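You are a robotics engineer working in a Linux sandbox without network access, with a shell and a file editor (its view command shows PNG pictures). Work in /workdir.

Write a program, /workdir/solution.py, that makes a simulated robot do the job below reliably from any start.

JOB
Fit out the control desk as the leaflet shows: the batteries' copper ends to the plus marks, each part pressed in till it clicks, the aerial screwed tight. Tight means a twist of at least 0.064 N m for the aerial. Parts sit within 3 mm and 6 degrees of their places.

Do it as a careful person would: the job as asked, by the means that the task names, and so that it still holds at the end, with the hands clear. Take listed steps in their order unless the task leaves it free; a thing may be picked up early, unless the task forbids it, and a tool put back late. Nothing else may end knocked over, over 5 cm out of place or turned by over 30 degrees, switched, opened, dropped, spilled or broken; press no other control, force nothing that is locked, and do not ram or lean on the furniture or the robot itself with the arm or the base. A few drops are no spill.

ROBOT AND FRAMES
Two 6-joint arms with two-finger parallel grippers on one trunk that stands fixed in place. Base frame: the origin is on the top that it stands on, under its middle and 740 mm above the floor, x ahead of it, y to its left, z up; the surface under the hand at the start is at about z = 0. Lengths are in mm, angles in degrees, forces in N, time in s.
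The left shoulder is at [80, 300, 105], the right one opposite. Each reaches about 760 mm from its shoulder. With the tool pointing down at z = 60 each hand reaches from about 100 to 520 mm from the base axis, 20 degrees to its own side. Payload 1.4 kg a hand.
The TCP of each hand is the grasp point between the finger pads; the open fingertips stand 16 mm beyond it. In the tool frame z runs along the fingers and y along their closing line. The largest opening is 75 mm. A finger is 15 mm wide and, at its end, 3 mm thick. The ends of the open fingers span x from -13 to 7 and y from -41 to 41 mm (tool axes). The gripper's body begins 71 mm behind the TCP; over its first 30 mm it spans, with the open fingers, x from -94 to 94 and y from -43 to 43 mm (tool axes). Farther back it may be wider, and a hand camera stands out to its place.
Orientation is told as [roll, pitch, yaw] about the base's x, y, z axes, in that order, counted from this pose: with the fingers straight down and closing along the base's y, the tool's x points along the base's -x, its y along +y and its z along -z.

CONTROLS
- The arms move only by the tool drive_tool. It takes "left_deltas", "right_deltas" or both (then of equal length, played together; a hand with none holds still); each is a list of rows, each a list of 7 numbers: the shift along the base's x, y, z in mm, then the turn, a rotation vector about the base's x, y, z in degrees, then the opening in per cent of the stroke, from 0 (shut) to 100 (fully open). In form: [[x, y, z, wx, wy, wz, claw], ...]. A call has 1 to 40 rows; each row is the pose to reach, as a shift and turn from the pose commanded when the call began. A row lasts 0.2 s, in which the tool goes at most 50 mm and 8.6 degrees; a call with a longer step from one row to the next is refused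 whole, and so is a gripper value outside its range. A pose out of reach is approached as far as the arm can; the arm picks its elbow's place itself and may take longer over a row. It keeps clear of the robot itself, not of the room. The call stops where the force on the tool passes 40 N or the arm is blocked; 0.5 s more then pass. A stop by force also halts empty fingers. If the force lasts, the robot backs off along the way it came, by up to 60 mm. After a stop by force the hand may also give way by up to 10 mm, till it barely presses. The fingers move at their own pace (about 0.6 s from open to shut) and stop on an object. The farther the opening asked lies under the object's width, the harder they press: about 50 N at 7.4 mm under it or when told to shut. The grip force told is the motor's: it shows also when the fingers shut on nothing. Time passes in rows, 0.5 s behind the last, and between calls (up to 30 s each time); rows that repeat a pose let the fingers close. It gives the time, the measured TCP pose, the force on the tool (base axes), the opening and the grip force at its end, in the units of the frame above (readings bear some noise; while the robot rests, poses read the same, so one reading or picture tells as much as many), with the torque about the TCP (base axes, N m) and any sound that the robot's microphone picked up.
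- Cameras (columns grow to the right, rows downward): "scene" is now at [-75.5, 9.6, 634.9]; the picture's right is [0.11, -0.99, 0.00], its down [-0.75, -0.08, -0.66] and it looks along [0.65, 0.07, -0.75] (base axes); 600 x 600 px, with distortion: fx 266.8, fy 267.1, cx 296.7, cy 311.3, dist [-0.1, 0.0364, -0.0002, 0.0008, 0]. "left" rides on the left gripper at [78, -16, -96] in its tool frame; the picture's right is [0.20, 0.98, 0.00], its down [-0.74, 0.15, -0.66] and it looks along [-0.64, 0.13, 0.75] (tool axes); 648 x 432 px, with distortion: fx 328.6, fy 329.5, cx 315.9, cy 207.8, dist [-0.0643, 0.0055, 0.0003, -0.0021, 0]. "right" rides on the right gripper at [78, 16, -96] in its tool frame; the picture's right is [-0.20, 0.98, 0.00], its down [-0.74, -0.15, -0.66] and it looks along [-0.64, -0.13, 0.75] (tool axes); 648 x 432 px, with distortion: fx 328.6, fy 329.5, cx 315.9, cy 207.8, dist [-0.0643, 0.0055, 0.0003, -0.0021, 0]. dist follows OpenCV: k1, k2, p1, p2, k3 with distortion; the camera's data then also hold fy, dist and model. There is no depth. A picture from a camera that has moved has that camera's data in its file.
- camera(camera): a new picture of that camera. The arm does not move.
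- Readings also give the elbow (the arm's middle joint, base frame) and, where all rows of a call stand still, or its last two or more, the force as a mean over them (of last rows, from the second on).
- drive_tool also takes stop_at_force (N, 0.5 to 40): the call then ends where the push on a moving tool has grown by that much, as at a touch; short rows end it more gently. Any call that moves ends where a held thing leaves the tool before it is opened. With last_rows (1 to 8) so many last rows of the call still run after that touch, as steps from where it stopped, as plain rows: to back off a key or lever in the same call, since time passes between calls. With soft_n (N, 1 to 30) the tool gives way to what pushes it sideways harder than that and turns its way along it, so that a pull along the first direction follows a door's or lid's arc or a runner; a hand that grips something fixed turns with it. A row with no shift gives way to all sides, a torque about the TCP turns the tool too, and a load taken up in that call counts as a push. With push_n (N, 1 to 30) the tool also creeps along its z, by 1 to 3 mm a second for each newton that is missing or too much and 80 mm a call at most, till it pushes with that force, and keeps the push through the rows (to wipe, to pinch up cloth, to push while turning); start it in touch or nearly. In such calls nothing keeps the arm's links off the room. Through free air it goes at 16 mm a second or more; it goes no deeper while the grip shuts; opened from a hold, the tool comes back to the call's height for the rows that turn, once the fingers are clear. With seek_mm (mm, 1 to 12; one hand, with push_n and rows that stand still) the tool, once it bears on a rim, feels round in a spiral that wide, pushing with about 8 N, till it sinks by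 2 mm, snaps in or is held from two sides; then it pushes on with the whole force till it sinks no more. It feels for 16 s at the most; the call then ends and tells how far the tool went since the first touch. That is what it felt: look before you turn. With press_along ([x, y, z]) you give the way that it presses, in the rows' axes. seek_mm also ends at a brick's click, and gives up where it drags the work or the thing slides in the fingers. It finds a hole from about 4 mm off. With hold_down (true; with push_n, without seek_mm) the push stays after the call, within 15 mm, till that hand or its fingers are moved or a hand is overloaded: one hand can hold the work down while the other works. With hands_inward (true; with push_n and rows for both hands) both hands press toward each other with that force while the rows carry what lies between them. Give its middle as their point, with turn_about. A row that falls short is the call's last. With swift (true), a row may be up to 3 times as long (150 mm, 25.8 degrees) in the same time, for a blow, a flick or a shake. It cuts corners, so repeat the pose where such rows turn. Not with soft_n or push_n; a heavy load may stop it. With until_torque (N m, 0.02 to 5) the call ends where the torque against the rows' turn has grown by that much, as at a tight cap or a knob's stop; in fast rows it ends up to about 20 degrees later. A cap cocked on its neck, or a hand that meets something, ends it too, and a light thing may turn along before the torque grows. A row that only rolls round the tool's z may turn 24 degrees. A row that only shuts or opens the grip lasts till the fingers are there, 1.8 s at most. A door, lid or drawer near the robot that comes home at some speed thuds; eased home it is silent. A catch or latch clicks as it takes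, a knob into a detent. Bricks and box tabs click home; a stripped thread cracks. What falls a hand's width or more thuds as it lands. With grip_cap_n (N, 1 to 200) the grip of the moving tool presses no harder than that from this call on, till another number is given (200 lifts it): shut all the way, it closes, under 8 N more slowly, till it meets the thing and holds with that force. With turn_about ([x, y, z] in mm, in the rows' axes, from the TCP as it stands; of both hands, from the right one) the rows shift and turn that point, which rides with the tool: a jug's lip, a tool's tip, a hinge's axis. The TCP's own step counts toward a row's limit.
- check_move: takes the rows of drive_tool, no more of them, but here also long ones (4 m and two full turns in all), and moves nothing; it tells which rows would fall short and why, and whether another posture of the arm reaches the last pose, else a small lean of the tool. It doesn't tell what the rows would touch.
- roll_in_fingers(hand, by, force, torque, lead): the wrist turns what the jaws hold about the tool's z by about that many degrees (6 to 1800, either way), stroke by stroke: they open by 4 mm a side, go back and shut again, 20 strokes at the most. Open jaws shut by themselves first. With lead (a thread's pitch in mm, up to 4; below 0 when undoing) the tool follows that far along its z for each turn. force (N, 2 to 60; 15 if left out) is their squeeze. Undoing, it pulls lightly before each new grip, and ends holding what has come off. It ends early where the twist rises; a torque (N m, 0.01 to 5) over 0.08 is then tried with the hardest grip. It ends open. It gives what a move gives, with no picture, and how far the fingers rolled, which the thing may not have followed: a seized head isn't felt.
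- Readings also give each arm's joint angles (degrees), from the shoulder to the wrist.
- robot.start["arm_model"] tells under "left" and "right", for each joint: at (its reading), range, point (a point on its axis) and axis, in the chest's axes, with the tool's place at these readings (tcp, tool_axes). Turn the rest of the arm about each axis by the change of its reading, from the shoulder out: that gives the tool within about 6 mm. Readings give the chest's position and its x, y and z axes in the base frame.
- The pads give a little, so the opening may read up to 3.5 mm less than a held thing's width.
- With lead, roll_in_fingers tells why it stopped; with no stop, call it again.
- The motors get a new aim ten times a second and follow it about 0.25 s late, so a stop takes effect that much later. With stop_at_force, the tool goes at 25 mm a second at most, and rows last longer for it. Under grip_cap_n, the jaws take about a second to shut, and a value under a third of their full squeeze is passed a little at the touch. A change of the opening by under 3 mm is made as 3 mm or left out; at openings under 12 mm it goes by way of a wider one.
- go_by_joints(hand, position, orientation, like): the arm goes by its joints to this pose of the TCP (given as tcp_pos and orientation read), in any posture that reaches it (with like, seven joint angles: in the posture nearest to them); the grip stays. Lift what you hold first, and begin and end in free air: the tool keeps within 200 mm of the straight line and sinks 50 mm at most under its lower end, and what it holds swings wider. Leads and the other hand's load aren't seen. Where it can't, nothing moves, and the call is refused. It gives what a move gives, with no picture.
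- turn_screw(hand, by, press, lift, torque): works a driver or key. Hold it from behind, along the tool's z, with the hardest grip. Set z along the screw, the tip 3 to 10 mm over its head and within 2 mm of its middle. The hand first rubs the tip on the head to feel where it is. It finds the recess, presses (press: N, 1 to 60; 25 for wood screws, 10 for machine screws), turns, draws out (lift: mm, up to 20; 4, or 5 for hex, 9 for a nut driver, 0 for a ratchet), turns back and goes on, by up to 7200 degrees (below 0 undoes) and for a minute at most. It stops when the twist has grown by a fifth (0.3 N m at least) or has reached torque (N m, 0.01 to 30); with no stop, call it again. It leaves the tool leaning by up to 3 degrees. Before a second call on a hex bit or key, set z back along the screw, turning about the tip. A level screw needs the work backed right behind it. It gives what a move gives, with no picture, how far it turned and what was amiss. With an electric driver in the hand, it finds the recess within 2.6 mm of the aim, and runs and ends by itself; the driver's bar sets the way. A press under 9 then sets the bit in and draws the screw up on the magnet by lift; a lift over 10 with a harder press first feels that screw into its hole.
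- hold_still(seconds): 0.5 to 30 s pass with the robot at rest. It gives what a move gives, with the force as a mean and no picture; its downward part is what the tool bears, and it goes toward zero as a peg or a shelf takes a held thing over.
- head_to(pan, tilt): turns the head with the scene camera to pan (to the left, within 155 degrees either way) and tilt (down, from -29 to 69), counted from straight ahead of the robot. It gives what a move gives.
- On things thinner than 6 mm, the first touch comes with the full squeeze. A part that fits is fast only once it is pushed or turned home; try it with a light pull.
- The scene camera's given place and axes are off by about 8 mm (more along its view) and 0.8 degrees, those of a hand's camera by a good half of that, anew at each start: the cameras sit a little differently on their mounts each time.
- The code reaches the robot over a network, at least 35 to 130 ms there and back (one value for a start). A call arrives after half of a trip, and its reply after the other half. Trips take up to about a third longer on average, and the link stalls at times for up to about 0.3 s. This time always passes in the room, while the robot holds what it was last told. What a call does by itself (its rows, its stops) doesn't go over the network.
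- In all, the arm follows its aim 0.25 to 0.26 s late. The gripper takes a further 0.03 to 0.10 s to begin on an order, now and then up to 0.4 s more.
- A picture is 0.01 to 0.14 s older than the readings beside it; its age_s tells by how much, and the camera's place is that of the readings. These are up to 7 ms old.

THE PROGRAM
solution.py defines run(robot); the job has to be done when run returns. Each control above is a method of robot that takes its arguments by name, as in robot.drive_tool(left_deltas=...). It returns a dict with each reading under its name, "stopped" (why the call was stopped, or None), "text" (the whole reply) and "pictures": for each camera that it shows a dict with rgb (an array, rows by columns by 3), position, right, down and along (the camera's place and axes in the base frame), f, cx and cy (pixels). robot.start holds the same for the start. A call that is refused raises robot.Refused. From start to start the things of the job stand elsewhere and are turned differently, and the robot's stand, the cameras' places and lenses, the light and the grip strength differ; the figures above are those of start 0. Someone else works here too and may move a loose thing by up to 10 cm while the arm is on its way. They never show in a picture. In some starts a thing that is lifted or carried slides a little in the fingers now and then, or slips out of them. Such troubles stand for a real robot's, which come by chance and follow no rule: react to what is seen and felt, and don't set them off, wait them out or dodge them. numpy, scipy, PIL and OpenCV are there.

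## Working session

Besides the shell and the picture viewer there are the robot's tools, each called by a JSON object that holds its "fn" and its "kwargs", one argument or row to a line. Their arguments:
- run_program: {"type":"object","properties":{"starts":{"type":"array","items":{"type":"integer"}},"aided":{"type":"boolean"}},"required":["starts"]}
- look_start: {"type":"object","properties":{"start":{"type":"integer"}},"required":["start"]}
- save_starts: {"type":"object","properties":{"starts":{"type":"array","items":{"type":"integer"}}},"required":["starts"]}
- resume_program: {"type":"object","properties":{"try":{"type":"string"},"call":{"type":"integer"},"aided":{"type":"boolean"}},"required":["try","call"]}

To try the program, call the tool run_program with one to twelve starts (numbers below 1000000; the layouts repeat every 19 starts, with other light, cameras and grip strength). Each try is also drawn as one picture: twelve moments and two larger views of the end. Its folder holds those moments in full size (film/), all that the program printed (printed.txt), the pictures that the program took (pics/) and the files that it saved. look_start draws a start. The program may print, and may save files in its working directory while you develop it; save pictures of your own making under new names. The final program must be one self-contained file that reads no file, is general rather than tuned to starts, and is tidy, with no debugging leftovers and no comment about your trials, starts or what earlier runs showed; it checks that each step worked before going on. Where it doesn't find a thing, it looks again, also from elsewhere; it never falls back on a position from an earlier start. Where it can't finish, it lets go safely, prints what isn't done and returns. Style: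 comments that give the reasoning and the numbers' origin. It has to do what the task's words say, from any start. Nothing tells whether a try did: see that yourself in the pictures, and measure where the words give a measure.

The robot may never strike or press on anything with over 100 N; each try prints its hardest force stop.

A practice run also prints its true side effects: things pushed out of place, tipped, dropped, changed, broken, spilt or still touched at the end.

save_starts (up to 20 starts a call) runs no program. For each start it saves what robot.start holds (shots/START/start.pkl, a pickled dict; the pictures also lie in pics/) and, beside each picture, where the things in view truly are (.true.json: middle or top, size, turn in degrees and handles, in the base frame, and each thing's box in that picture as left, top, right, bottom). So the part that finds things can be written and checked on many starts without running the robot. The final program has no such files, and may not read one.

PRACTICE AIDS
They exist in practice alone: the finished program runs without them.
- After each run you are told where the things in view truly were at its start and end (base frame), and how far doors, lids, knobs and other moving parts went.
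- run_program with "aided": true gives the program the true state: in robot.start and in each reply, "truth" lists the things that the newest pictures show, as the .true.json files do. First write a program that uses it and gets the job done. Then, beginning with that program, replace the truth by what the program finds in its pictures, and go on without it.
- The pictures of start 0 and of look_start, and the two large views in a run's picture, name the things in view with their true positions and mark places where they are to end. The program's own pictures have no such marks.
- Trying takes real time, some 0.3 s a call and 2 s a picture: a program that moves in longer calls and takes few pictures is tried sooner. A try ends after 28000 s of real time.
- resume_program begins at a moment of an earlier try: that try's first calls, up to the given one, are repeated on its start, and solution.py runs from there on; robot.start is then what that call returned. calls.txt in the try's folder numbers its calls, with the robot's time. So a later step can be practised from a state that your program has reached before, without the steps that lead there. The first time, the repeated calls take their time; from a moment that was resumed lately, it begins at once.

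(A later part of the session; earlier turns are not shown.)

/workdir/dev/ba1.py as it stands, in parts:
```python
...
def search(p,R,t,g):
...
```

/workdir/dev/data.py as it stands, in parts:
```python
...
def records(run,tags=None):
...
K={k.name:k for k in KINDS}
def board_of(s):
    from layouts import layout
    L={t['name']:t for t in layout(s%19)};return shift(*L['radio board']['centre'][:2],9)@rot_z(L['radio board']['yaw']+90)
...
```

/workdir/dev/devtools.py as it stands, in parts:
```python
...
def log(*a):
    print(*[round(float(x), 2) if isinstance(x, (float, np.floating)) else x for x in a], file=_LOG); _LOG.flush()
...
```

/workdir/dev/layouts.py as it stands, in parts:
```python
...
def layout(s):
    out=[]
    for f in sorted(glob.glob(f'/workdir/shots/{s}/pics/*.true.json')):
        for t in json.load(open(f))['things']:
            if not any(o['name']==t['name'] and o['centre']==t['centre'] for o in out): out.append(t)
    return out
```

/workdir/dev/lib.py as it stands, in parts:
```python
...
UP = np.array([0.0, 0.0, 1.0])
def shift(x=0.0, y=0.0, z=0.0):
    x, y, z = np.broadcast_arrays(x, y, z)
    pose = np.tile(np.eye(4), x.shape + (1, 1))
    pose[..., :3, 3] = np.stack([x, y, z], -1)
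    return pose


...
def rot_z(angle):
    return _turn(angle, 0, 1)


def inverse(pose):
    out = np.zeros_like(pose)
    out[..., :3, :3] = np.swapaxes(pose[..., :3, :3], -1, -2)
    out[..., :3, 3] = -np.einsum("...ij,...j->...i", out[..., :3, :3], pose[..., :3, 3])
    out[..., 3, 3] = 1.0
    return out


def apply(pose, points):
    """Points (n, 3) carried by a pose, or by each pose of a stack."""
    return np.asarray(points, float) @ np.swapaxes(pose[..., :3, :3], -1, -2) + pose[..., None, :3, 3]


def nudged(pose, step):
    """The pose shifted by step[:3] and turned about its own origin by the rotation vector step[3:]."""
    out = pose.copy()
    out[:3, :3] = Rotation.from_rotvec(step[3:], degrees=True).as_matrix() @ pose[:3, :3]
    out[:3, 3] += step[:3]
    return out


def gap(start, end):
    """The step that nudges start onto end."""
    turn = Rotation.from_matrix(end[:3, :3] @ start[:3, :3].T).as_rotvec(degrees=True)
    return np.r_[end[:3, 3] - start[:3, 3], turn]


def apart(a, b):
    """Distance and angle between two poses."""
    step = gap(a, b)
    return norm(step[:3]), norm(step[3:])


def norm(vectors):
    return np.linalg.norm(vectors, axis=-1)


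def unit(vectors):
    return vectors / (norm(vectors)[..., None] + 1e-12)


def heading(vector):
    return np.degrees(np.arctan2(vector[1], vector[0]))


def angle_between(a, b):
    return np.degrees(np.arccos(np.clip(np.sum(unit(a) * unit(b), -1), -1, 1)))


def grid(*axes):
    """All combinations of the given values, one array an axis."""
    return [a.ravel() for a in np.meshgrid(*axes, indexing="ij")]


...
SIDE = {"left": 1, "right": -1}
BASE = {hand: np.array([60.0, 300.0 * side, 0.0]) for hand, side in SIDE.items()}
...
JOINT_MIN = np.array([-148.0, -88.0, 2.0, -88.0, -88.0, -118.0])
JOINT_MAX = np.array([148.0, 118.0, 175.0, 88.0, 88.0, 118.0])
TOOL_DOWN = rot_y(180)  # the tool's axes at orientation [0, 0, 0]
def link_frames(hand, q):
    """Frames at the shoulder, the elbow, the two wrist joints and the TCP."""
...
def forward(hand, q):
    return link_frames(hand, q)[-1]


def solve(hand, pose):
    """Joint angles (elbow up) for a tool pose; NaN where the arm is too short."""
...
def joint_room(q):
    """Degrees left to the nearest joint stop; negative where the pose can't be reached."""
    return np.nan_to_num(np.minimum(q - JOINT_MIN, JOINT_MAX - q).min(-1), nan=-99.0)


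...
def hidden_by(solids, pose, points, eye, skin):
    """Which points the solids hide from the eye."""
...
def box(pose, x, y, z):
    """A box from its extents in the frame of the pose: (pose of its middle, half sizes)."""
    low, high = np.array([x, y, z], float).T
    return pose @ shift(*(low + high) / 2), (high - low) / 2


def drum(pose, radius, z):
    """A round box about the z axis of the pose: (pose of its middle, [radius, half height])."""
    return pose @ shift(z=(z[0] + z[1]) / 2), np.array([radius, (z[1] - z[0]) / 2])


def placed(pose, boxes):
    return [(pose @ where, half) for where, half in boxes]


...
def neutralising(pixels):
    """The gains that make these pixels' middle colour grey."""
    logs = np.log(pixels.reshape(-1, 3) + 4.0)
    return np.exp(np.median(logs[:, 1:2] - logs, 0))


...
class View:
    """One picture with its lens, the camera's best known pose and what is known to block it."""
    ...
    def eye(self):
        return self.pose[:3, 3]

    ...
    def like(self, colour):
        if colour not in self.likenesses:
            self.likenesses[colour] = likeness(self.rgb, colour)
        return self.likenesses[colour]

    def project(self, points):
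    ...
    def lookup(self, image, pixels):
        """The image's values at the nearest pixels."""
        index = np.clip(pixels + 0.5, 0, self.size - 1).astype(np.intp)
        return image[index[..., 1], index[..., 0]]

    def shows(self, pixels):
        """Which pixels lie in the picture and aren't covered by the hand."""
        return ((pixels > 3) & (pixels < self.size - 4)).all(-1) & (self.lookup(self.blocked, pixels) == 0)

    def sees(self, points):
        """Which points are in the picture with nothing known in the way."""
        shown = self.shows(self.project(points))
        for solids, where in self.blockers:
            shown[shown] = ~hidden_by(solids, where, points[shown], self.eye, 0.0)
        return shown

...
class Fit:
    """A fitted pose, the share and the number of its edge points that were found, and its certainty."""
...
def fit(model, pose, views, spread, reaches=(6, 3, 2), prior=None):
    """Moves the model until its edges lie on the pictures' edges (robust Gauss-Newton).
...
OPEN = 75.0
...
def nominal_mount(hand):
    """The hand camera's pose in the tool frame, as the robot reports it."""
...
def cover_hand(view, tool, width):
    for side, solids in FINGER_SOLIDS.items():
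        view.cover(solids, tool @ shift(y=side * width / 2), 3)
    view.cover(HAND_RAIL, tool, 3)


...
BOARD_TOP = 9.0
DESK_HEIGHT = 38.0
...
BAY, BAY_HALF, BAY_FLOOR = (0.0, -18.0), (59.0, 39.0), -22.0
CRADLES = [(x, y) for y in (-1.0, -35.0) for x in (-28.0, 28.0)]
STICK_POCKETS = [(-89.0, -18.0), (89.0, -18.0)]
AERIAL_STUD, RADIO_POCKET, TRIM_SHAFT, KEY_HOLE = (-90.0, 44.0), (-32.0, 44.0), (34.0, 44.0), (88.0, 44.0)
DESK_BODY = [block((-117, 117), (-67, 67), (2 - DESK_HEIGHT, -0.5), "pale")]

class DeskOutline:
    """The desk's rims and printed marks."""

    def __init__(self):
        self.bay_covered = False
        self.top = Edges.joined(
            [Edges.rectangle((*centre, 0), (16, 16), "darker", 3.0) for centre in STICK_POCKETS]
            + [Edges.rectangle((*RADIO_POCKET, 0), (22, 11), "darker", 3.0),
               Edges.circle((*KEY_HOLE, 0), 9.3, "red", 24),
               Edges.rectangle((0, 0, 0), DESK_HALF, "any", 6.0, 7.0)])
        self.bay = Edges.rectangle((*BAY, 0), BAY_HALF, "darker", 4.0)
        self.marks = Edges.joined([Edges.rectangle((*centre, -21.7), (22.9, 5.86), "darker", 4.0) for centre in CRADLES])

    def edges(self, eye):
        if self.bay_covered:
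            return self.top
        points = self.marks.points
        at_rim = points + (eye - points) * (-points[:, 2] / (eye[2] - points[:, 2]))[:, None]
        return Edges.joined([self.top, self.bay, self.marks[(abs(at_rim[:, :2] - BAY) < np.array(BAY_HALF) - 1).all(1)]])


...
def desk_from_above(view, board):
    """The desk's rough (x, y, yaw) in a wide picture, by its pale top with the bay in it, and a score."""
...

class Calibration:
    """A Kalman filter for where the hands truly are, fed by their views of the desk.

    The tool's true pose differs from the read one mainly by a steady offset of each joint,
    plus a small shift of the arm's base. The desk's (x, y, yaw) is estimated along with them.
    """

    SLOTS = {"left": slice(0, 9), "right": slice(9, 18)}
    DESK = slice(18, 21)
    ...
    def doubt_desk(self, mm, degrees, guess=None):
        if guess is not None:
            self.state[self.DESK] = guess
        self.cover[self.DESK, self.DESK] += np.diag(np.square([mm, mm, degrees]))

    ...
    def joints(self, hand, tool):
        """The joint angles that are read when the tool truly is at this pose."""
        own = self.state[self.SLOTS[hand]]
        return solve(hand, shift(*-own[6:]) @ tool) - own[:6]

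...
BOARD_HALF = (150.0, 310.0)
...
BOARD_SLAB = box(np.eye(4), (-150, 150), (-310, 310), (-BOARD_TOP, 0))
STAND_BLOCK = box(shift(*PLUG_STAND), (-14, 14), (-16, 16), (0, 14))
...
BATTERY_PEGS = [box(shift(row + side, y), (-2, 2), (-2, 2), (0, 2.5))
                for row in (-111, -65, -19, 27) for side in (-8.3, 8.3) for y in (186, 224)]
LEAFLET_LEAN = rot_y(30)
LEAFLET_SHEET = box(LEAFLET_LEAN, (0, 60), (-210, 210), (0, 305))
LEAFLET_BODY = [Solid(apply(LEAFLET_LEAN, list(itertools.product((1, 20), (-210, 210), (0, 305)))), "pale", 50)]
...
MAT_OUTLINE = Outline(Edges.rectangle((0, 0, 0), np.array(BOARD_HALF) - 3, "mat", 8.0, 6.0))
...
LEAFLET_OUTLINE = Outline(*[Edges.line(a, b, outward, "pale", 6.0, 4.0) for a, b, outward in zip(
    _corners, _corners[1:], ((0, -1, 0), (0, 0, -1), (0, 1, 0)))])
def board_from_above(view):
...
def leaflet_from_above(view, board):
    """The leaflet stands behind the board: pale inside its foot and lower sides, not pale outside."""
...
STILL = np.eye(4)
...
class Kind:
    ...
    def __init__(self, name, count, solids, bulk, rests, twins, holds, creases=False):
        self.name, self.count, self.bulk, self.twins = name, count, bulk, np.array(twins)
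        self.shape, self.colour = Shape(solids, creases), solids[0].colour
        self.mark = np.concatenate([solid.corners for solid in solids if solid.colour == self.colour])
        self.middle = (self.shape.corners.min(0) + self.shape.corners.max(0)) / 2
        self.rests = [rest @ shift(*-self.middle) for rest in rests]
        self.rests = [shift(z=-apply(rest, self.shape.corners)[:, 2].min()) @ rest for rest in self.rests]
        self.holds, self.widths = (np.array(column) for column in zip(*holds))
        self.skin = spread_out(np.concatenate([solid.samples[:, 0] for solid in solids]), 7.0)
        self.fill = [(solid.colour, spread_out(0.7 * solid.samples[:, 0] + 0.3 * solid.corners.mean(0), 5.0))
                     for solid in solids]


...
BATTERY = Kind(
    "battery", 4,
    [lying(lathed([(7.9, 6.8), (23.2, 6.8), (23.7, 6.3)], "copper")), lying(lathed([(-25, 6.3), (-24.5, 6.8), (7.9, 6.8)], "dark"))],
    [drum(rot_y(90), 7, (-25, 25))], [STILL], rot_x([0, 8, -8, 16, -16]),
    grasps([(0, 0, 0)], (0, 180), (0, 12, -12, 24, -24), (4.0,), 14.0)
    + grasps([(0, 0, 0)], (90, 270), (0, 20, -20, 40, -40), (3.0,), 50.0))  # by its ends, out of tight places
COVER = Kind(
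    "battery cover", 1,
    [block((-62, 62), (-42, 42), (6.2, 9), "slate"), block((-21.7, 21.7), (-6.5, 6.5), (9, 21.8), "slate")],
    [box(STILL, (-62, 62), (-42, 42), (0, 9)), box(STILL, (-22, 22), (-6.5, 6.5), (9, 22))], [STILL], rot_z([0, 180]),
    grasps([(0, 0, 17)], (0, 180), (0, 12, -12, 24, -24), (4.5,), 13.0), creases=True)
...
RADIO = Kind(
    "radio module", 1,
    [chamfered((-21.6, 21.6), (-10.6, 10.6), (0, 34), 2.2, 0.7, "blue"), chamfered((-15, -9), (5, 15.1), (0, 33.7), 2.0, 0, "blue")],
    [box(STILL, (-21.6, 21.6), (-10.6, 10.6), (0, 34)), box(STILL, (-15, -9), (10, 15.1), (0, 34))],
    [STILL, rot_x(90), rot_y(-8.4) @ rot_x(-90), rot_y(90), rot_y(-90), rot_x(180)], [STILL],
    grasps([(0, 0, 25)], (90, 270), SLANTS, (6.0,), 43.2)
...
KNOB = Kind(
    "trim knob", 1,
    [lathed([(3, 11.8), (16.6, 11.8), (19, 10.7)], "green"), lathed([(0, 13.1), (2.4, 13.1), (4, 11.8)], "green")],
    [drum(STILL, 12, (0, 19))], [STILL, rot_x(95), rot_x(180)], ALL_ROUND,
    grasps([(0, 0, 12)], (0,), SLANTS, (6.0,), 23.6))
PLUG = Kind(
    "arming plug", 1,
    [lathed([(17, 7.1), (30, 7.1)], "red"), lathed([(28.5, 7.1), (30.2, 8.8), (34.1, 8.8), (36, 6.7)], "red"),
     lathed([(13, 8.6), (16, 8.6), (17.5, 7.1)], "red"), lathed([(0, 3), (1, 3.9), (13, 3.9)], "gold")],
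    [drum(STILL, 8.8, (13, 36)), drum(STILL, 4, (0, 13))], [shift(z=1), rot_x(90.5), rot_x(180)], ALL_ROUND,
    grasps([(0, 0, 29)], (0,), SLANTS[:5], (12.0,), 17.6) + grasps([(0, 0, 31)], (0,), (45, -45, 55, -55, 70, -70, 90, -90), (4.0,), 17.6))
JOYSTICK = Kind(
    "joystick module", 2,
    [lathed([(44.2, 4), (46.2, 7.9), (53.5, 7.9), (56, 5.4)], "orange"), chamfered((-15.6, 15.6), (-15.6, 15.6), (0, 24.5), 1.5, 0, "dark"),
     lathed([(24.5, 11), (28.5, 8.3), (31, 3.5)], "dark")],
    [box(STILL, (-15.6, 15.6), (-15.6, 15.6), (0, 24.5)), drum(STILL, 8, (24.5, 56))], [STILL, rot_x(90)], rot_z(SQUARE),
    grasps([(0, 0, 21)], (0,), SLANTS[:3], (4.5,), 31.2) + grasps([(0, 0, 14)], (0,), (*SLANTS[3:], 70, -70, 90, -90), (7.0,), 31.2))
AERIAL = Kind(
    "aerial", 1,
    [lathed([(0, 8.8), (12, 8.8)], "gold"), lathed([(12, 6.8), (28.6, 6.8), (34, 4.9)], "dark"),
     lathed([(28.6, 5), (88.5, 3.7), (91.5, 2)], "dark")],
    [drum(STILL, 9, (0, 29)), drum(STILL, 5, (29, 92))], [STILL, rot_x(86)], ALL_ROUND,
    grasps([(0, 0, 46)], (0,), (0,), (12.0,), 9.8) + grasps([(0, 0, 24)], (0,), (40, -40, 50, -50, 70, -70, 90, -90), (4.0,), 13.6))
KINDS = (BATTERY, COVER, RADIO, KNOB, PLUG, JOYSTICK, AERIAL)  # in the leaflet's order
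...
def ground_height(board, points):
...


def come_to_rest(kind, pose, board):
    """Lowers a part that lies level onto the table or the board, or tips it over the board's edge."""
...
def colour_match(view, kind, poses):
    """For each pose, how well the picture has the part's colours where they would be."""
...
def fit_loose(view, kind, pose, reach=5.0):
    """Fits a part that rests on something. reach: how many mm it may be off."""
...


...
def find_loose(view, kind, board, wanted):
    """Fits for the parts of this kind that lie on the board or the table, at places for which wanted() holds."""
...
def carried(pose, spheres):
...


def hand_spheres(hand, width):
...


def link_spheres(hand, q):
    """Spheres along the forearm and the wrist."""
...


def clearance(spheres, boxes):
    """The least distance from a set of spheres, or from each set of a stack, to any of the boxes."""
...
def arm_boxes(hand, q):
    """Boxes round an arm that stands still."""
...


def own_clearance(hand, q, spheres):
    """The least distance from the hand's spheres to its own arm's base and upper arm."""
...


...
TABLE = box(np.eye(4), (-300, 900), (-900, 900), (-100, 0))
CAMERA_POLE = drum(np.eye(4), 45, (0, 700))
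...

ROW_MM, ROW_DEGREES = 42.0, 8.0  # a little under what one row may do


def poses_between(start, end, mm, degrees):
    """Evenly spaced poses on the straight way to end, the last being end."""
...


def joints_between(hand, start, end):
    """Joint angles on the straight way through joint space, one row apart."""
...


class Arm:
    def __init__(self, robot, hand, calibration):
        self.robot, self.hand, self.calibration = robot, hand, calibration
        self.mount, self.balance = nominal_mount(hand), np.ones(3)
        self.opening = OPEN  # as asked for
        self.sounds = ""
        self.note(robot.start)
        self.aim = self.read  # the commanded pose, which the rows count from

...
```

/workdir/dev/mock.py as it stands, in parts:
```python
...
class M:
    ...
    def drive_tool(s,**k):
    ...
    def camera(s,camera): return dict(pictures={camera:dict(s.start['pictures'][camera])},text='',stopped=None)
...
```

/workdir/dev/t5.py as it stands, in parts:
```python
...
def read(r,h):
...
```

```bash
cd /workdir/dev; cat > t14.py <<'E'
from data import *
import re
np.set_printoptions(precision=2)
def jac(h,q,z=16):
    f=lambda q:forward(h,q)@shift(z=z);T=f(q);J=np.stack([gap(T,f(q+.01*e))/.01 for e in np.eye(6)],1);J[:3]*=180/np.pi/1000;return J
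for run in('009_start6','009_start12'):
    R=records(run)
    for (t,k),(t2,_) in zip(R,R[1:]):
        if t=='press' and t2=='release':
            q=solve('left',k['read']);a=solve('left',k['aim']);J=jac('left',q)
            print(np.linalg.solve(J.T,np.radians(a-q)*[80,80,80,10,10,10]),k['reply']['left_wrist_force'])
P=[k for t,k in R if t=='probe' and 'joint' not in k['text']]
T0=[k for t,k in R if t=='move'][0]
start=shift(170,150,170)@rot_z(-50)@TOOL_DOWN
rows=[]
for k in P:
    m=re.search(r'short by ([\d.]+) mm and ([\d.]+)',k['text']);T=k['T'];st=gap(start,T)
    if m:
        fr=1-float(m[1])/norm(st[:3]);T=nudged(start,st*fr)
    q=solve('left',T)
    if not np.isfinite(q).all(): continue
    H=carried(T,hand_spheres('left',40));S=np.r_[H,link_spheres('left',q)];d=norm(S[:,:2])-S[:,3]
    fr=link_frames('left',q)
    if m: print('HIT',m[1],m[2],'pole %.0f'%d.min(),d.argmin(),'own %.0f'%own_clearance('left',q,H),'q',q.round(0),'tcp',T[:3,3].round(0),'pitch',fr[2][:3,3].round(0),'yaw',fr[3][:3,3].round(0))
    else: rows.append((d.min(),own_clearance('left',q,H),q[2]))
rows=np.array(rows);print(np.sort(rows,0)[:12].T)
E
python3 t14.py | cut -c1-190 | head -40
```

```text
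[ -5.92   5.5  -13.99  -1.48  -1.48  -0.02] [2.5, -1.5, 13.2]
[ -8.33   4.49 -15.61  -1.99  -2.34   0.39] [1.7, 0.4, 13.6]
[ -8.85   6.86 -16.58  -1.9   -2.54  -0.04] [3.1, -2.1, 14.2]
[ -1.9    0.39 -14.42  -0.9   -0.93   0.06] [2.7, 1.6, 14.0]
HIT 9.0 3.0 pole 47 66 own 17 q [-77.  19. 120.  74. -15.  18.] tcp [ 64. 149.  33.] pitch [132.  -4. 210.] yaw [123.  35. 148.]
HIT 17.0 15.0 pole 12 92 own 40 q [-104.   -9.  114.   79.   -1.   73.] tcp [ 48.  99. 120.] pitch [  4.  77. 360.] yaw [  5.  83. 286.]
HIT 14.0 8.0 pole 63 92 own 11 q [-86. -11. 131.  72.   4.  35.] tcp [103. 175.  68.] pitch [ 73.  89. 295.] yaw [ 72. 104. 222.]
HIT 28.0 12.0 pole 47 85 own 21 q [-57.   0. 141.  70. -28. -78.] tcp [ 20. 147.  50.] pitch [179. 114. 215.] yaw [158. 147. 152.]
HIT 74.0 22.0 pole 85 66 own -22 q [-99. -45. 143.  53.  16. -19.] tcp [ 64. 134.  89.] pitch [ 46. 216. 318.] yaw [ 40. 181. 253.]
HIT 35.0 3.0 pole 85 66 own 12 q [-93. -34. 147.  55.  -4. -29.] tcp [ 19. 168.  44.] pitch [ 53. 179. 285.] yaw [ 53. 164. 213.]
HIT 102.0 58.0 pole 9 92 own 21 q [-102.   -8.  121.   72.   13.   18.] tcp [ 72. 122.  99.] pitch [ 12.  74. 329.] yaw [ 13.  79. 255.]
HIT 41.0 16.0 pole 101 85 own 3 q [-53. -32. 154.  53. -31. -72.] tcp [ 36. 130.  53.] pitch [132. 204. 248.] yaw [136. 200. 174.]
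HIT 60.0 36.0 pole 16 92 own 40 q [-103.  -10.  122.   72.   -2.   39.] tcp [ 43. 124.  92.] pitch [ 12.  83. 331.] yaw [ 13.  87. 257.]
HIT 63.0 53.0 pole 63 92 own 34 q [-113.  -11.  134.   74.   12.   52.] tcp [ 78. 167.  70.] pitch [-21. 110. 282.] yaw [-13. 129. 211.]
HIT 67.0 47.0 pole -1 92 own 35 q [-100.   -4.  124.   67.   21.   28.] tcp [106. 110.  83.] pitch [ 17.  59. 298.] yaw [ 19.  68. 225.]
HIT 63.0 46.0 pole 32 92 own 32 q [-109.  -14.  116.   77.   19.   23.] tcp [ 70. 115. 140.] pitch [ -7. 101. 367.] yaw [ -8. 100. 293.]
HIT 11.0 4.0 pole 77 85 own 37 q [-56.   7. 130.  81. -17. -53.] tcp [ 52. 167.  68.] pitch [208.  84. 229.] yaw [182. 121. 170.]
HIT 115.0 87.0 pole 14 92 own 28 q [-103.  -10.  122.   71.   21.   22.] tcp [ 94. 113. 110.] pitch [ 10.  83. 331.] yaw [ 11.  85. 258.]
HIT 46.0 9.0 pole 53 76 own 40 q [-67.   5. 127.  54. -30. -32.] tcp [45. 71. 48.] pitch [163.  58. 249.] yaw [160.  65. 175.]
HIT 25.0 14.0 pole 71 92 own 20 q [-91. -20. 136.  67.  -5.  47.] tcp [ 75. 165.  61.] pitch [ 56. 125. 302.] yaw [ 56. 128. 228.]
HIT 44.0 28.0 pole 3 92 own 16 q [-98.  -0. 122.  77.  12.  24.] tcp [ 90. 147.  83.] pitch [ 23.  44. 291.] yaw [ 26.  67. 221.]
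HIT 6.0 2.0 pole 17 85 own 40 q [-70.   8. 117.  66. -24. -97.] tcp [46. 20. 70.] pitch [159.  25. 275.] yaw [154.  38. 203.]
HIT 72.0 39.0 pole -9 90 own 7 q [-96.   9. 117.  85.  19.  -4.] tcp [ 96. 158.  93.] pitch [ 28.   8. 270.] yaw [ 32.  46. 206.]
HIT 94.0 52.0 pole 113 66 own -9 q [-69. -40. 135.  61. -18.  27.] tcp [ 86. 138. 113.] pitch [ 95. 208. 346.] yaw [105. 179. 279.]
HIT 39.0 4.0 pole 117 66 own 21 q [-72. -39. 142.  64.  -5. -32.] tcp [ 63. 170.  73.] pitch [ 93. 199. 313.] yaw [ 99. 183. 241.]
HIT 62.0 20.0 pole 101 85 own 32 q [-69. -17. 134.  75.  -7. -66.] tcp [ 48. 166.  73.] pitch [129. 124. 298.] yaw [123. 139. 226.]
HIT 3.0 0.0 pole 43 66 own 40 q [-89. -32. 154.  28. -10. -54.] tcp [ 1. 83. 38.] pitch [ 63. 179. 250.] yaw [ 64. 142. 186.]
HIT 77.0 52.0 pole 15 92 own 12 q [-99.  -6. 124.  75.  15.  22.] tcp [ 94. 147.  93.] pitch [ 21.  67. 309.] yaw [ 24.  83. 236.]
HIT 82.0 30.0 pole 95 66 own -5 q [-77. -29. 132.  63.   8.   2.] tcp [120. 150.  99.] pitch [ 91. 161. 341.] yaw [ 95. 143. 269.]
HIT 24.0 18.0 pole 10 92 own 40 q [-97.  -4. 141.  30.  28.  82.] tcp [147.  35.  34.] pitch [ 36.  88. 231.] yaw [ 34.  71. 159.]
HIT 10.0 11.0 pole 104 92 own -5 q [-108.  -27.  148.   66.   22.   81.] tcp [124. 165.  54.] pitch [ 17. 165. 264.] yaw [ 19. 174. 191.]
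HIT 105.0 56.0 pole 10 92 own 2 q [-98.  -1. 120.  84.  10.   9.] tcp [ 79. 170. 101.] pitch [ 25.  45. 303.] yaw [ 29.  73. 234.]
HIT 23.0 12.0 pole 113 66 own -5 q [-79. -33. 133.  62.  24.  -6.] tcp [152. 157. 113.] pitch [ 85. 174. 343.] yaw [ 89. 151. 273.]
HIT 44.0 9.0 pole 81 66 own 6 q [-74.   2. 125.  78.  -6. -12.] tcp [ 68. 177.  72.] pitch [132.  50. 270.] yaw [123.  80. 203.]
HIT 76.0 38.0 pole 6 92 own 2 q [-97.   2. 123.  78.  17.   3.] tcp [ 93. 160.  82.] pitch [ 28.  38. 280.] yaw [ 31.  66. 212.]
HIT 25.0 8.0 pole 51 92 own -13 q [-91. -13. 132.  68.  12.  -1.] tcp [ 92. 168.  66.] pitch [ 55.  95. 295.] yaw [ 55. 105. 222.]
HIT 75.0 41.0 pole -6 92 own 19 q [-101.   -2.  113.   85.    9.   11.] tcp [ 64. 139. 123.] pitch [ 10.  45. 340.] yaw [ 14.  64. 269.]
HIT 61.0 43.0 pole 6 92 own 40 q [-100.   -4.  122.   76.   -4.   52.] tcp [ 54. 134.  78.] pitch [ 15.  58. 308.] yaw [ 18.  74. 236.]
HIT 76.0 18.0 pole 97 66 own -8 q [-72. -27. 133.  63.  -1.   1.] tcp [108. 152.  86.] pitch [108. 155. 330.] yaw [112. 141. 258.]
HIT 4.0 5.0 pole 90 80 own 6 q [-107.  -34.  153.   52.   21.  108.] tcp [108. 117.  47.] pitch [ 27. 189. 257.] yaw [ 23. 179. 184.]
```

```bash
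cd /workdir && python3 - <<'E'
p='src/55_arm.py';s=open(p).read()
a=s.index('class Arm:')
s=s[:a]+'''class Setback(Exception):
    """A step didn't work out; the job goes on from whatever is seen next."""


class Arm:
    def __init__(self, robot, hand, calibration):
        self.robot, self.hand, self.calibration = robot, hand, calibration
        self.mount, self.balance = nominal_mount(hand), np.ones(3)
        self.opening = OPEN  # as asked for
        self.load = None  # the Thing in the fingers
        self.in_hand = STILL  # its pose in the tool's frame
        self.clicks = 0
        self.note(robot.start)
        self.aim = self.read  # the commanded pose, which the rows count from

    def note(self, reply):
        self.read = shift(*reply[self.hand + "_tcp_pos"])
        turn = Rotation.from_euler("xyz", reply[self.hand + "_orientation"], degrees=True)
        self.read[:3, :3] = turn.as_matrix() @ TOOL_DOWN[:3, :3]
        self.q = solve(self.hand, self.read)
        self.width = reply[self.hand + "_gripper_width"]
        self.clicks += "click" in reply.get("text", "")

    @property
    def tool(self):
        return self.calibration.tool(self.hand, self.q)

    def reading_for(self, tool):
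        reading = forward(self.hand, self.calibration.joints(self.hand, tool))
        if not np.isfinite(reading).all():
            raise Setback("a pose is out of reach")
        return reading

    def spheres(self):
        """The hand and what it holds, in the tool's frame."""
        own = hand_spheres(self.hand, max(self.width, self.opening))
        return own if self.load is None else np.r_[own, carried(self.in_hand, self.load.kind.spheres)]

    def rows(self, aims):
        return [[*map(float, gap(self.aim, aim)), 100 * self.opening / OPEN] for aim in aims]

    def play(self, aims, **options):
        """Drives through the aims, one a row."""
        while len(aims):
            rows = self.rows(aims[:40])
            # A rotation vector wraps round at half a turn, so a call ends before that.
            count = next((k for k, row in enumerate(rows) if norm(row[3:6]) > 170), len(rows))
            reply = self.robot.drive_tool(**{self.hand + "_deltas": rows[:count]}, **options)
            self.note(reply)
            self.aim, aims = aims[count - 1], aims[count:]
            if reply["stopped"] or "out of reach" in reply["text"]:
                self.aim = self.read
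                raise Setback(f"the {self.hand} arm stopped short ({reply['stopped'] or 'out of reach'})")

    def follow(self, route):
        """Drives through free air along a route of read joint angles."""
        route = [solve(self.hand, self.aim), *route]
        self.play(forward(self.hand, np.concatenate([joints_between(self.hand, a, b) for a, b in zip(route, route[1:])])))
        mm, degrees = apart(self.aim, self.read)
        if mm > 5 or degrees > 2:  # more than friction explains: an earlier stop has moved the commanded pose
            self.aim = self.read

    def straight(self, tool, mm=12.0):
        self.play(poses_between(self.aim, self.reading_for(tool), mm, 5.0))

    def ease(self, tool, steps):
        """Goes to the pose in a few short calls. Friction leaves the hand a millimetre or two
        off its command, so each call also makes up for most of the last one's miss."""
        start, way = self.read, gap(self.read, self.reading_for(tool))
        for done in range(steps):
            miss = gap(self.read, nudged(start, way * done / steps))
            self.play(poses_between(self.aim, nudged(self.aim, way / steps + 0.7 * miss), 6.0, 3.0))
        log("    ease miss", gap(self.tool, tool))  #DEV

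    def pushing(self, aim, force, point):
        """The command that makes the soft joints push straight down at point (tool frame) while the hand stays at aim."""
        q = solve(self.hand, aim)
        heights = apply(forward(self.hand, q + np.r_[np.zeros((1, 6)), 0.1 * np.eye(6)]), [point])[:, 0, 2]
        levers = np.degrees(heights[0] - heights[1:]) / 0.1 / 1000  # m
        return forward(self.hand, q + np.degrees(force * levers / JOINT_STIFFNESS))

    def grip(self, opening, **options):
        self.opening = float(np.clip(opening, 0, OPEN))
        self.play([self.aim], **options)

    def look(self):
        picture = self.robot.camera(camera=self.hand)["pictures"][self.hand]
        view = View(picture, self.tool @ self.mount, self.balance)
        cover_hand(view, self.tool, self.width)
        return view
'''
s=s.replace("ROW_MM, ROW_DEGREES = 42.0, 8.0  # a little under what one row may do\n","ROW_MM, ROW_DEGREES = 42.0, 8.0  # a little under what one row may do\nJOINT_STIFFNESS = np.array([80.0, 140.0, 70.0, 10.0, 10.0, 10.0])  # N m / rad, from pressing on a firm top\n")
open(p,'w').write(s)
p='src/47_parts.py';s=open(p).read()
s=s.replace("        self.fill = [","        self.spheres = np.c_[self.skin, np.ones(len(self.skin))]\n        self.fill = [")
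s+='''

class Seat:
    """A part's place on the desk. depth: how far above it the part meets its socket."""

    def __init__(self, kind, place, height, depth):
        self.kind, self.local, self.depth = kind, shift(*place, height), depth
        self.filled = False


def all_seats():
    return ([Seat(BATTERY, place, BAY_FLOOR + 7, 14) for place in CRADLES]
            + [Seat(COVER, BAY, -6.2, 6.2), Seat(RADIO, RADIO_POCKET, -14, 14), Seat(KNOB, TRIM_SHAFT, 2, 12),
               Seat(PLUG, KEY_HOLE, -13, 13)]
            + [Seat(JOYSTICK, place, -14, 14) for place in STICK_POCKETS] + [Seat(AERIAL, AERIAL_STUD, 3, 8)])
'''
open(p,'w').write(s)
p='src/45_desk.py';s=open(p).read()
s=s.replace('''

class DeskOutline:''','''
DESK_BULK = [box(np.eye(4), x, y, (-DESK_HEIGHT, top)) for x, y, top in (
    ((-117, -59), (-67, 67), 0), ((59, 117), (-67, 67), 0), ((-59, 59), (-67, -57), 0), ((-59, 59), (21, 67), 0),
    ((-59, 59), (-57, 21), BAY_FLOOR))] + [drum(shift(*TRIM_SHAFT), 4, (0, 14)), drum(shift(*AERIAL_STUD), 4, (0, 11))]


class DeskOutline:''')
s=s.replace('''class Calibration:''','''def desk_balance(view, desk):
    """The gains that make the desk's bare top grey in this camera."""
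    pixels = view.project(apply(desk, np.c_[(*grid(np.arange(-110, 111, 10.0), (-62, 26, 62)), np.zeros(69))]))
    return neutralising(view.lookup(view.picture["rgb"], pixels[view.shows(pixels)]))


def plus_evidence(view, desk):
    """For each cradle, how much more copper-coloured its printed battery is at the +x end than at the other."""
    x, y = grid(np.arange(9.0, 22.0, 1.5), (-4.5, -3, 3, 4.5))  # beside the white signs
    eye, evidence = apply(inverse(desk), [view.eye])[0], []
    for cradle in CRADLES:
        points = np.array([np.c_[end * x, y, np.zeros(len(x))] for end in (1, -1)]) + (*cradle, BAY_FLOOR)
        at_rim = points + (eye - points) * (-BAY_FLOOR / (eye[2] - BAY_FLOOR))
        pixels = view.project(apply(desk, points))
        copper = view.lookup(np.maximum(view.like("copper"), view.like("orange")), pixels)
        copper *= view.shows(pixels) & (abs(at_rim[..., :2] - BAY) < BAY_HALF).all(-1)
        evidence.append(copper[0].mean() - copper[1].mean())
    return np.array(evidence)


class Calibration:''')
open(p,'w').write(s)
E
cat > src/60_bench.py <<'E'


# ---------------------------------------------------------------------------
# What is known of the bench, kept up to date from every picture
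# ---------------------------------------------------------------------------

FOUND = 0.42  # least score of a fit that is believed
SURE = 0.6  # from here on it needs no second look


class Thing:
    """A loose part."""

    def __init__(self, kind, found):
        self.kind, self.pose, self.score, self.range = kind, found.pose, 0.0, np.inf
        self.failures = []  # (hand, tool pose) of grasps that went wrong
        self.update(found)

    @property
    def place(self):
        return apply(self.pose, [self.kind.middle])[0]

    def update(self, found):
        self.pose, self.score = found.pose, max(self.score, found.score)
        self.range = norm(self.place - found.view.eye)


class Bench:
    def __init__(self, picture):
        view = View(picture, None, neutralising(picture["rgb"]))
        board, board_score = board_from_above(view)
        desk, desk_score = desk_from_above(view, board.pose)
        log("scene", desk, board_score, desk_score)  #DEV
        if min(board_score, desk_score) < 0.4:
            raise Setback("the board and the desk aren't in view")
        self.board, self.leaflet = board.pose, leaflet_from_above(view, board.pose).pose
        self.calibration = Calibration()
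        self.calibration.doubt_desk(15, 2, desk)  # the scene camera's place is known no better
        self.outline, self.seats, self.things = DeskOutline(), all_seats(), []
        self.plus = np.zeros(len(CRADLES))
        self.surveyed = False

    @property
    def desk(self):
        return self.calibration.desk

    def parts(self, without=None):
        """(kind, pose) of the loose and the fitted parts."""
        return ([(thing.kind, thing.pose) for thing in self.things if thing is not without]
                + [(seat.kind, self.desk @ seat.local) for seat in self.seats if seat.filled])

    def ground(self):
        return [TABLE, *placed(self.board, [BOARD_SLAB, *BATTERY_PEGS])]

    def clutter(self, without=None):
        """All that stands on the ground, but for the desk."""
        boxes = [CAMERA_POLE, *placed(self.board, [STAND_BLOCK, *BESIDE_BOARD]), *placed(self.leaflet, [LEAFLET_SHEET])]
        boxes += [each for kind, pose in self.parts(without) for each in placed(pose, kind.bulk)]
        return boxes if self.surveyed else [*boxes, UNSEEN]

    def obstacles(self, without=None):
        return [TABLE, *placed(self.board, [BOARD_SLAB]), *placed(self.desk, DESK_BULK), *self.clutter(without)]

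    def blockers(self):
        return [(DESK_BODY, self.desk), (LEAFLET_BODY, self.leaflet)]

    def in_zone(self, points):
        """Which points lie where loose parts can be: on or round the board."""
        return (abs(apply(inverse(self.board), points)[:, :2]) < np.add(BOARD_HALF, ZONE_MARGIN)).all(1)

    def loose(self, kind):
        return [thing for thing in self.things if thing.kind is kind]

    def wanting(self, kind, score=0.0):
        """How many parts of this kind are neither fitted nor known this well."""
        return (sum(seat.kind is kind and not seat.filled for seat in self.seats)
                - sum(thing.score >= score for thing in self.loose(kind)))

    def read_marks(self, view, desk):
        self.plus += plus_evidence(view, desk)
        for seat, evidence in zip(self.seats, self.plus):
            seat.local = shift(*seat.local[:3, 3]) @ rot_z(0 if evidence > 0 else 180)

    def absorb(self, view):
        """Follows the known things in a hand's picture, and looks for the missing ones."""
        view.blockers = self.blockers()
        self.follow_fixtures(view)
        for thing in list(self.things):
            self.follow_thing(view, thing)
        for kind in KINDS:
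            if self.wanting(kind, SURE) > 0:
                for found in find_loose(view, kind, self.board, lambda points: self.in_zone(points) & view.sees(points)):
                    if found.score > FOUND:
                        self.add(kind, found)

    def follow_fixtures(self, view):
        slight = [3, 3, 1, 0.1, 0.1, 0.5]
        board = fit(MAT_OUTLINE, self.board, [view], slight, (10, 6, 3, 2))
        view.blockers = view.blockers[:1]
        leaflet = fit(LEAFLET_OUTLINE, self.leaflet, [view], slight, (10, 6, 3, 2))
        if board.share > 0.5 and board.count > 20:
            self.board = shift(*board.pose[:2, 3], BOARD_TOP) @ rot_z(heading(board.pose[:2, 0]))
        if leaflet.share > 0.5 and leaflet.count > 20:
            self.leaflet = shift(*leaflet.pose[:2, 3]) @ rot_z(heading(leaflet.pose[:2, 0]))
        view.blockers = self.blockers()

    def follow_thing(self, view, thing):
        kind, skin = thing.kind, apply(thing.pose, thing.kind.skin)
        distance, shown = norm(thing.place - view.eye), view.sees(skin)
        if distance > 330 or shown.mean() < 0.4:
            return
        found = fit_loose(view, kind, thing.pose, 7.0)
        if found.score > FOUND:
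            if distance < max(220, thing.range):
                found.score = min(found.score, thing.score)  # following a fit doesn't settle which way round it is
                thing.update(found)
            return
        for other, pose in self.parts(thing):
            shown &= ~hidden_by(other.shape.solids, pose, skin, view.eye, 3.0)
        if shown.mean() > 0.75 and distance < 260:
            log("    doubt", kind.name, thing.place, found.score, colour_match(view, kind, thing.pose))  #DEV
            thing.score = min(thing.score, FOUND)
            if colour_match(view, kind, thing.pose) < 0.2:
                self.things.remove(thing)

    def add(self, kind, found):
        new = Thing(kind, found)
        same = [thing for thing in self.loose(kind) if norm(thing.place - new.place) < 22]
        if not same:
            self.things.append(new)
        elif found.score > same[0].score:
            same[0].update(found)
        log("    found", kind.name, new.place, "up", new.pose[2, :3], round(found.score, 2), "again" if same else "NEW")  #DEV
        if self.wanting(kind) < 0:  # there are no spare parts, so the weakest is a false or a stale one
            self.things.remove(min(self.loose(kind), key=lambda thing: thing.score))
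E
python3 - <<'E'
p='/workdir/src/46_room.py';s=open(p).read()
s=s.replace("LEAFLET_LEAN = ","""ZONE_MARGIN = (150.0, 130.0)  # parts may have rolled or been moved this far off the board
BESIDE_BOARD = [box(np.eye(4), (-400, 400), y, (0, 100)) for y in ((-700, -430), (430, 700))]  # other people's things
UNSEEN = box(np.eye(4), (100, 600), (-600, 600), (0, 102))  # the standing aerial is the tallest part
LEAFLET_LEAN = """)
open(p,'w').write(s)
E
cat > src/65_planning.py <<'E'


# ---------------------------------------------------------------------------
# Planning: routes through joint space, grasps, and where to set a part down to take it anew
# ---------------------------------------------------------------------------

PARKED = {hand: np.array([25.0 * side, -20.0, 65.0, 75.0, 0.0, 0.0]) for hand, side in SIDE.items()}
ROUTE_MARGIN = 25.0  # the arm trails its command and cuts corners
OWN_MARGIN = 12.0  # the robot keeps a little farther from itself than my spheres do
HOVER = 45.0  # from this far back along the fingers the camera has the part in full view
SLACK = 4.0  # each finger passes a part by this much
REGRASP = 60.0  # what setting a part down and taking it again costs, in the units of tool_costs


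def other_hand(hand):
    return "right" if hand == "left" else "left"


def room_at(arm, q, spheres, boxes):
    """The clearance of the arm at each of a stack of read joint angles."""
    own = carried(arm.calibration.tool(arm.hand, q), spheres)
    return np.minimum(clearance(np.concatenate([own, link_spheres(arm.hand, q)], -2), boxes),
                      own_clearance(arm.hand, q, own) - OWN_MARGIN)


def find_route(arm, goal, boxes):
    """The cheapest way to the goal, straight or by way of lifted postures."""
    hand, spheres, ends = arm.hand, arm.spheres(), np.array([arm.q, goal])
    nodes = [*ends]
    for q in ends:
        tool = forward(hand, q)
        inward = unit((BASE[hand] - tool[:3, 3]) * [1, 1, 0])
        nodes += [solve(hand, shift(*(up * UP + back * inward)) @ tool) for up, back in ((35, 0), (80, 10), (130, 60), (60, -60))]
        nodes.append(np.r_[np.clip(q[0], -50, 50), PARKED[hand][1:5], q[5]])
    nodes = np.array([np.clip(q, JOINT_MIN + 2, JOINT_MAX - 2) for q in nodes if np.isfinite(q).all()])
    end_room, end_places = room_at(arm, ends, spheres, boxes), forward(hand, ends)[:, :3, 3]

    def leg_cost(a, b):
        rows = len(joints_between(hand, a, b))
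        q = np.linspace(a, b, 2 * rows + 1)[1:]
        # Near its two ends the route can't have more room than they have.
        away = norm(forward(hand, q)[:, None, :3, 3] - end_places)
        wanted = np.minimum(ROUTE_MARGIN, (end_room + 0.4 * away).min(1))
        room = room_at(arm, q, spheres, boxes)
        if (room < np.minimum(wanted - 2, 0.4 * wanted)).any():
            return np.inf
        return rows + 1 + 0.4 * np.maximum(wanted - room, 0).sum()

    cost, before, waiting = np.r_[0.0, np.full(len(nodes) - 1, np.inf)], {}, set(range(len(nodes)))
    while 1 in waiting:
        here = min(waiting, key=lambda k: cost[k])
        if cost[here] == np.inf:
            raise Setback(f"no clear way for the {hand} arm")
        waiting.remove(here)
        for there in sorted(waiting):
            if 1 in waiting and cost[here] + 2 < min(cost[there], cost[1]):
                through = cost[here] + leg_cost(nodes[here], nodes[there])
                if through < cost[there]:
                    cost[there], before[there] = through, here
    route = [1]
    while before[route[0]]:
        route.insert(0, before[route[0]])
    return nodes[route]


def tool_costs(bench, arm, tools, widths, without=None):
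    """What speaks against taking or leaving a part at each of a stack of tool poses; inf where it can't be done.

    The hand comes and goes along its fingers, or straight up and down with the part.
    """
    hand, shape = arm.hand, tools.shape[:-2]
    tools, widths = tools.reshape(-1, 4, 4), np.broadcast_to(widths, shape).ravel()
    costs = np.full(len(tools), np.inf)
    lean = angle_between(tools[:, :3, 2], -UP)
    groups = (bench.ground(), placed(bench.desk, DESK_BULK),
              bench.clutter(without) + arm_boxes(other_hand(hand), PARKED[other_hand(hand)]))
    for width in np.unique(widths):
        chosen = np.flatnonzero((widths == width) & (lean < 75))
        stops = np.concatenate([tools[chosen, None] @ shift(z=[0, -12, -26, -HOVER]), shift(z=[20, 45]) @ tools[chosen, None]], 1)
        q = arm.calibration.joints(hand, stops)
        spare = joint_room(q).min(1)
        chosen, stops, q, spare = chosen[spare > 2], stops[spare > 2], q[spare > 2], spare[spare > 2]
        if not len(chosen):
            continue
        spheres = carried(stops, hand_spheres(hand, width + 2 * SLACK))
        own = own_clearance(hand, q, spheres).min(1)
        cost = 0.15 * lean[chosen] + np.maximum(15 - spare, 0) + np.where(own > OWN_MARGIN, np.maximum(30 - own, 0), np.inf)
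        cost += 0.01 * abs(q[:, 0, 5]) + 0.05 * np.maximum(norm(tools[chosen, :3, 3] - BASE[hand]) - 380, 0)
        spheres = np.concatenate([spheres, link_spheres(hand, q)], -2)
        for boxes, plenty in zip(groups, (4, 6, 12)):
            room = clearance(spheres, boxes).min(1)
            cost += np.where(room > 0.7, 40 * np.maximum(1 - room / plenty, 0) ** 2, np.inf)
        costs[chosen] = cost
    return costs.reshape(shape)


def hold_costs(bench, arms, kind, poses, without=None):
    """For a part at each of the poses, each hand and each of its holds: the least cost over its twins, and that tool pose."""
    tools = poses[:, None, None] @ kind.twins[None, None] @ kind.holds[None, :, None]
    costs = np.stack([tool_costs(bench, arm, tools, kind.widths[:, None], without) for arm in arms], 1)
    for hand, failed in without.failures if without else ():
        alike = (norm(tools[..., :3, 3] - failed[:3, 3]) < 15) & (norm(tools[..., :3, :3] - failed[:3, :3]).max(-1) < 0.3)
        costs[:, list(SIDE).index(hand)] += 50 * alike
    best = costs.argmin(-1)
    return costs.min(-1), np.take_along_axis(tools[:, None], best[..., None, None, None], 3)[:, :, :, 0]


def free_placements(bench, kind, rests, without=None):
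    """Poses for a part on level ground with room round it, at a few spread places."""
    spots = apply(bench.board, np.c_[(*grid(np.arange(-230, 131, 20.0), np.arange(-280, 281, 20.0)), np.zeros(551))])
    local = abs(apply(inverse(bench.board), spots)[:, :2]) - BOARD_HALF
    spots[:, 2] = ground_height(bench.board, spots)
    size = np.ptp(kind.shape.corners, axis=0)[:2].max() / 2 + 6
    probes = np.c_[spots[:, :2], np.full(len(spots), BOARD_TOP + 2), np.full(len(spots), size + 20)][:, None]
    room = clearance(probes, placed(bench.desk, DESK_BULK) + bench.clutter(without)) + 20
    level = (abs(local.max(1)) > size) & (clearance(probes, placed(bench.board, BATTERY_PEGS)) > -20)
    merit = np.where(level & (room > 12), room - 0.12 * norm(spots - (290, 0, 0)), -np.inf)
    chosen = []
    while len(chosen) < 7 and merit.max() > -np.inf:
        chosen.append(spots[merit.argmax()])
        merit[norm(spots - chosen[-1]) < 90] = -np.inf
    poses = []
    for rest in rests:
        alike = np.sum(abs(apply(rest @ kind.twins @ inverse(rest), [UP])[:, 0, 2] - apply(STILL, [UP])[0, 2]) < 1e-6)
        poses += [shift(*spot) @ rot_z(yaw) @ rest for spot in chosen for yaw in np.arange(0, 360 / alike, 30)]
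    return np.array(poses).reshape(-1, 4, 4)


class Plan:
    """How to take a thing, and where to put it: on the ground, or in its seat if stopover is None."""

    def __init__(self, cost, thing, arm, hold, tool, stopover):
        self.cost, self.thing, self.arm, self.hold, self.tool, self.stopover = cost, thing, arm, hold, tool, stopover


def plan_move(bench, arms, thing, seat):
    """The first move of the cheapest chain of grasps that ends with the thing in its seat."""
    kind = thing.kind
    take, tools = (each[0] for each in hold_costs(bench, arms, kind, thing.pose[None], thing))
    fit_in = hold_costs(bench, arms, kind, (bench.desk @ seat.local)[None], thing)[0][0]
    onward, stopovers, choice = fit_in, None, np.full(fit_in.shape, -1)
    for rests in (kind.rests[:1], kind.rests[:2]):
        if (take + onward).min() < take.min() + fit_in.min() + REGRASP * len(rests) or take.min() == np.inf:
            break
        stopovers = free_placements(bench, kind, rests, thing)
        if not len(stopovers):
            continue
        there = hold_costs(bench, arms, kind, stopovers, thing)[0]
        for _ in range(3):
            via = there + REGRASP + (there + onward).min((1, 2))[:, None, None]
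            onward, choice = np.minimum(fit_in, via.min(0)), np.where(fit_in <= via.min(0), -1, via.argmin(0))
    total = take + onward
    best = np.unravel_index(total.argmin(), total.shape)
    return Plan(total[best], thing, arms[best[0]], best[1], tools[best], stopovers[choice[best]] if choice[best] >= 0 else None)
E
python3 dev/build.py; cd dev; cat > t15.py <<'E'
from data import *
from layouts import layout
import lib,time
lib.log=lambda *a:None
class Rb: pass
def truth_pose(t,B):
    k=K[t['name']];c=t['centre'];tilt=t.get('tilt',0)
    if k is BATTERY or tilt<45: rest=k.rests[0]
    else: rest=k.rests[1]
    return come_to_rest(k,shift(c[0],c[1],0)@rot_z(t['yaw'])@rest,B)
def make(s):
    st=pickle.load(open(f'../shots/{s}/start.pkl','rb'));L=layout(s);N={t['name']:t for t in L}
    b=Bench.__new__(Bench);b.calibration=Calibration();d=N['control desk'];b.calibration.state[18:]=[*d['centre'][:2],d['yaw']]
    b.board=board_of(s);t=N['control desk leaflet'];b.leaflet=shift(*t['centre'][:2],0)@rot_z(t['yaw']+90)@shift(-96.5)
    b.seats=all_seats();b.things=[];b.surveyed=True
    for t in L:
        if t['name'] in K:
            f=Fit(truth_pose(t,b.board),1);f.view=Rb();f.view.eye=np.zeros(3);b.things.append(Thing(K[t['name']],f))
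            if t['name']=='arming plug' and t['tilt']<45: b.things[-1].pose=shift(*t['centre'][:2],10)
    r=Rb();r.start=st
    return b,[Arm(r,h,b.calibration) for h in SIDE]
if __name__=='__main__':
  for s in map(int,sys.argv[1:]):
    b,arms=make(s);out=[];t0=time.time()
    for seat in b.seats:
        o=seat.kind.name[:3]+':'
        for n in range(4):
            P=[plan_move(b,arms,t,seat) for t in b.loose(seat.kind)]
            if not P: o+='none';break
            p=min(P,key=lambda p:p.cost)
            if p.cost==np.inf: o+='FAIL'+str(p.thing.place[:2].round());b.things.remove(p.thing);break
            o+=f'{p.arm.hand[0]}{p.hold}/{p.cost:.0f}'
            if p.stopover is None: b.things.remove(p.thing);break
            p.thing.pose=p.stopover;o+='>'
        seat.filled=True;out.append(o)
    print(s,*out,'%.0fs'%(time.time()-t0))
E
python3 t15.py 0 1 2 3 4 5 6 7 8 9 > /tmp/a & python3 t15.py 10 11 12 13 14 15 16 17 18 > /tmp/b; wait; cat /tmp/a /tmp/b
```

```text
Still running in the background as job /tmp/bash_jobs.1000/a02fc6f2686c (pid 2896).
```

```bash
cat /tmp/a /tmp/b; ps aux | grep t15 | head; cat /tmp/bash_jobs.1000/a02fc6f2686c/stderr | tail -5; free -m
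```

```text
0 bat:l0/15 bat:l0/35 bat:l2/48 bat:l0/50 bat:r2/13 rad:FAIL[ 314. -232.] tri:l2/10 arm:r8/15 joy:r12/166>r6/105>l0/30 joy:l9/169>r5/96>r0/22 aer:l0/10 10s
1 bat:l5/15 bat:l15/76>l5/15 bat:l12/79>l5/14 bat:FAIL[172. 333.] bat:r2/6 rad:r0/6 tri:l2/10 arm:l6/22 joy:r0/19 joy:l12/181>r6/101>l0/23 aer:l0/10 78s
2 bat:l0/15 bat:l0/15 bat:l0/36 bat:none bat:r4/24 rad:r4/32 tri:l0/7 arm:r12/91>l8/30 joy:r12/161>r6/100>l0/25 joy:l9/193>r6/116>r1/39 aer:l0/7 16s
3 bat:l5/17 bat:l5/19 bat:l5/36 bat:l0/41 bat:r0/3 rad:FAIL[ 263. -272.] tri:r2/16 arm:r3/47 joy:r6/110>r0/14 joy:l12/167>l6/106>r0/29 aer:l0/10 7s
4 bat:l0/22 bat:r7/57 bat:l0/39 bat:l11/88>r5/14 bat:r2/4 rad:FAIL[ 257. -271.] tri:r2/5 arm:r0/24 joy:l0/23 joy:r12/187>r6/127>r0/14 aer:l2/13 61s
5 bat:l0/15 bat:l0/23 bat:l17/83>r0/18 bat:l15/101>l0/26 bat:r0/2 rad:r0/25 tri:r0/19 arm:FAIL[ 171. -342.] joy:l11/192>l6/124>r1/29 joy:FAIL[ 396. -107.] aer:l0/8 109s
6 bat:l0/25 bat:l0/48 bat:l0/33 bat:l0/51 bat:r2/5 rad:r2/20 tri:r2/7 arm:FAIL[ 220. -289.] joy:r2/41 joy:l12/213>r11/152>r6/91>r0/16 aer:l2/12 7s
7 bat:l5/15 bat:l5/16 bat:l0/23 bat:l6/46 bat:r2/5 rad:FAIL[ 249. -221.] tri:l2/9 arm:r12/98>l8/20 joy:l12/161>l5/100>l0/22 joy:r11/167>r6/106>l0/27 aer:l0/9 18s
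8 bat:l0/15 bat:l0/24 bat:l0/32 bat:r10/107>r0/19 bat:r2/4 rad:FAIL[ 260. -222.] tri:l2/8 arm:l6/23 joy:r0/15 joy:l6/119>l2/43 aer:l0/8 54s
9 bat:l0/15 bat:l1/60 bat:l5/63 bat:FAIL[161. 321.] bat:r2/5 rad:l5/138>r10/17 tri:r0/7 arm:r12/113>r8/15 joy:r12/181>r6/119>r2/44 joy:l11/214>r11/153>r6/91>r0/15 aer:l0/9 33s
agent     3028  0.0  0.0   4320  2656 ?        S    08:29   0:00 grep t15
               total        used        free      shared  buff/cache   available
Mem:            3984         457        3532          13         213        3527
Swap:              0           0           0
```

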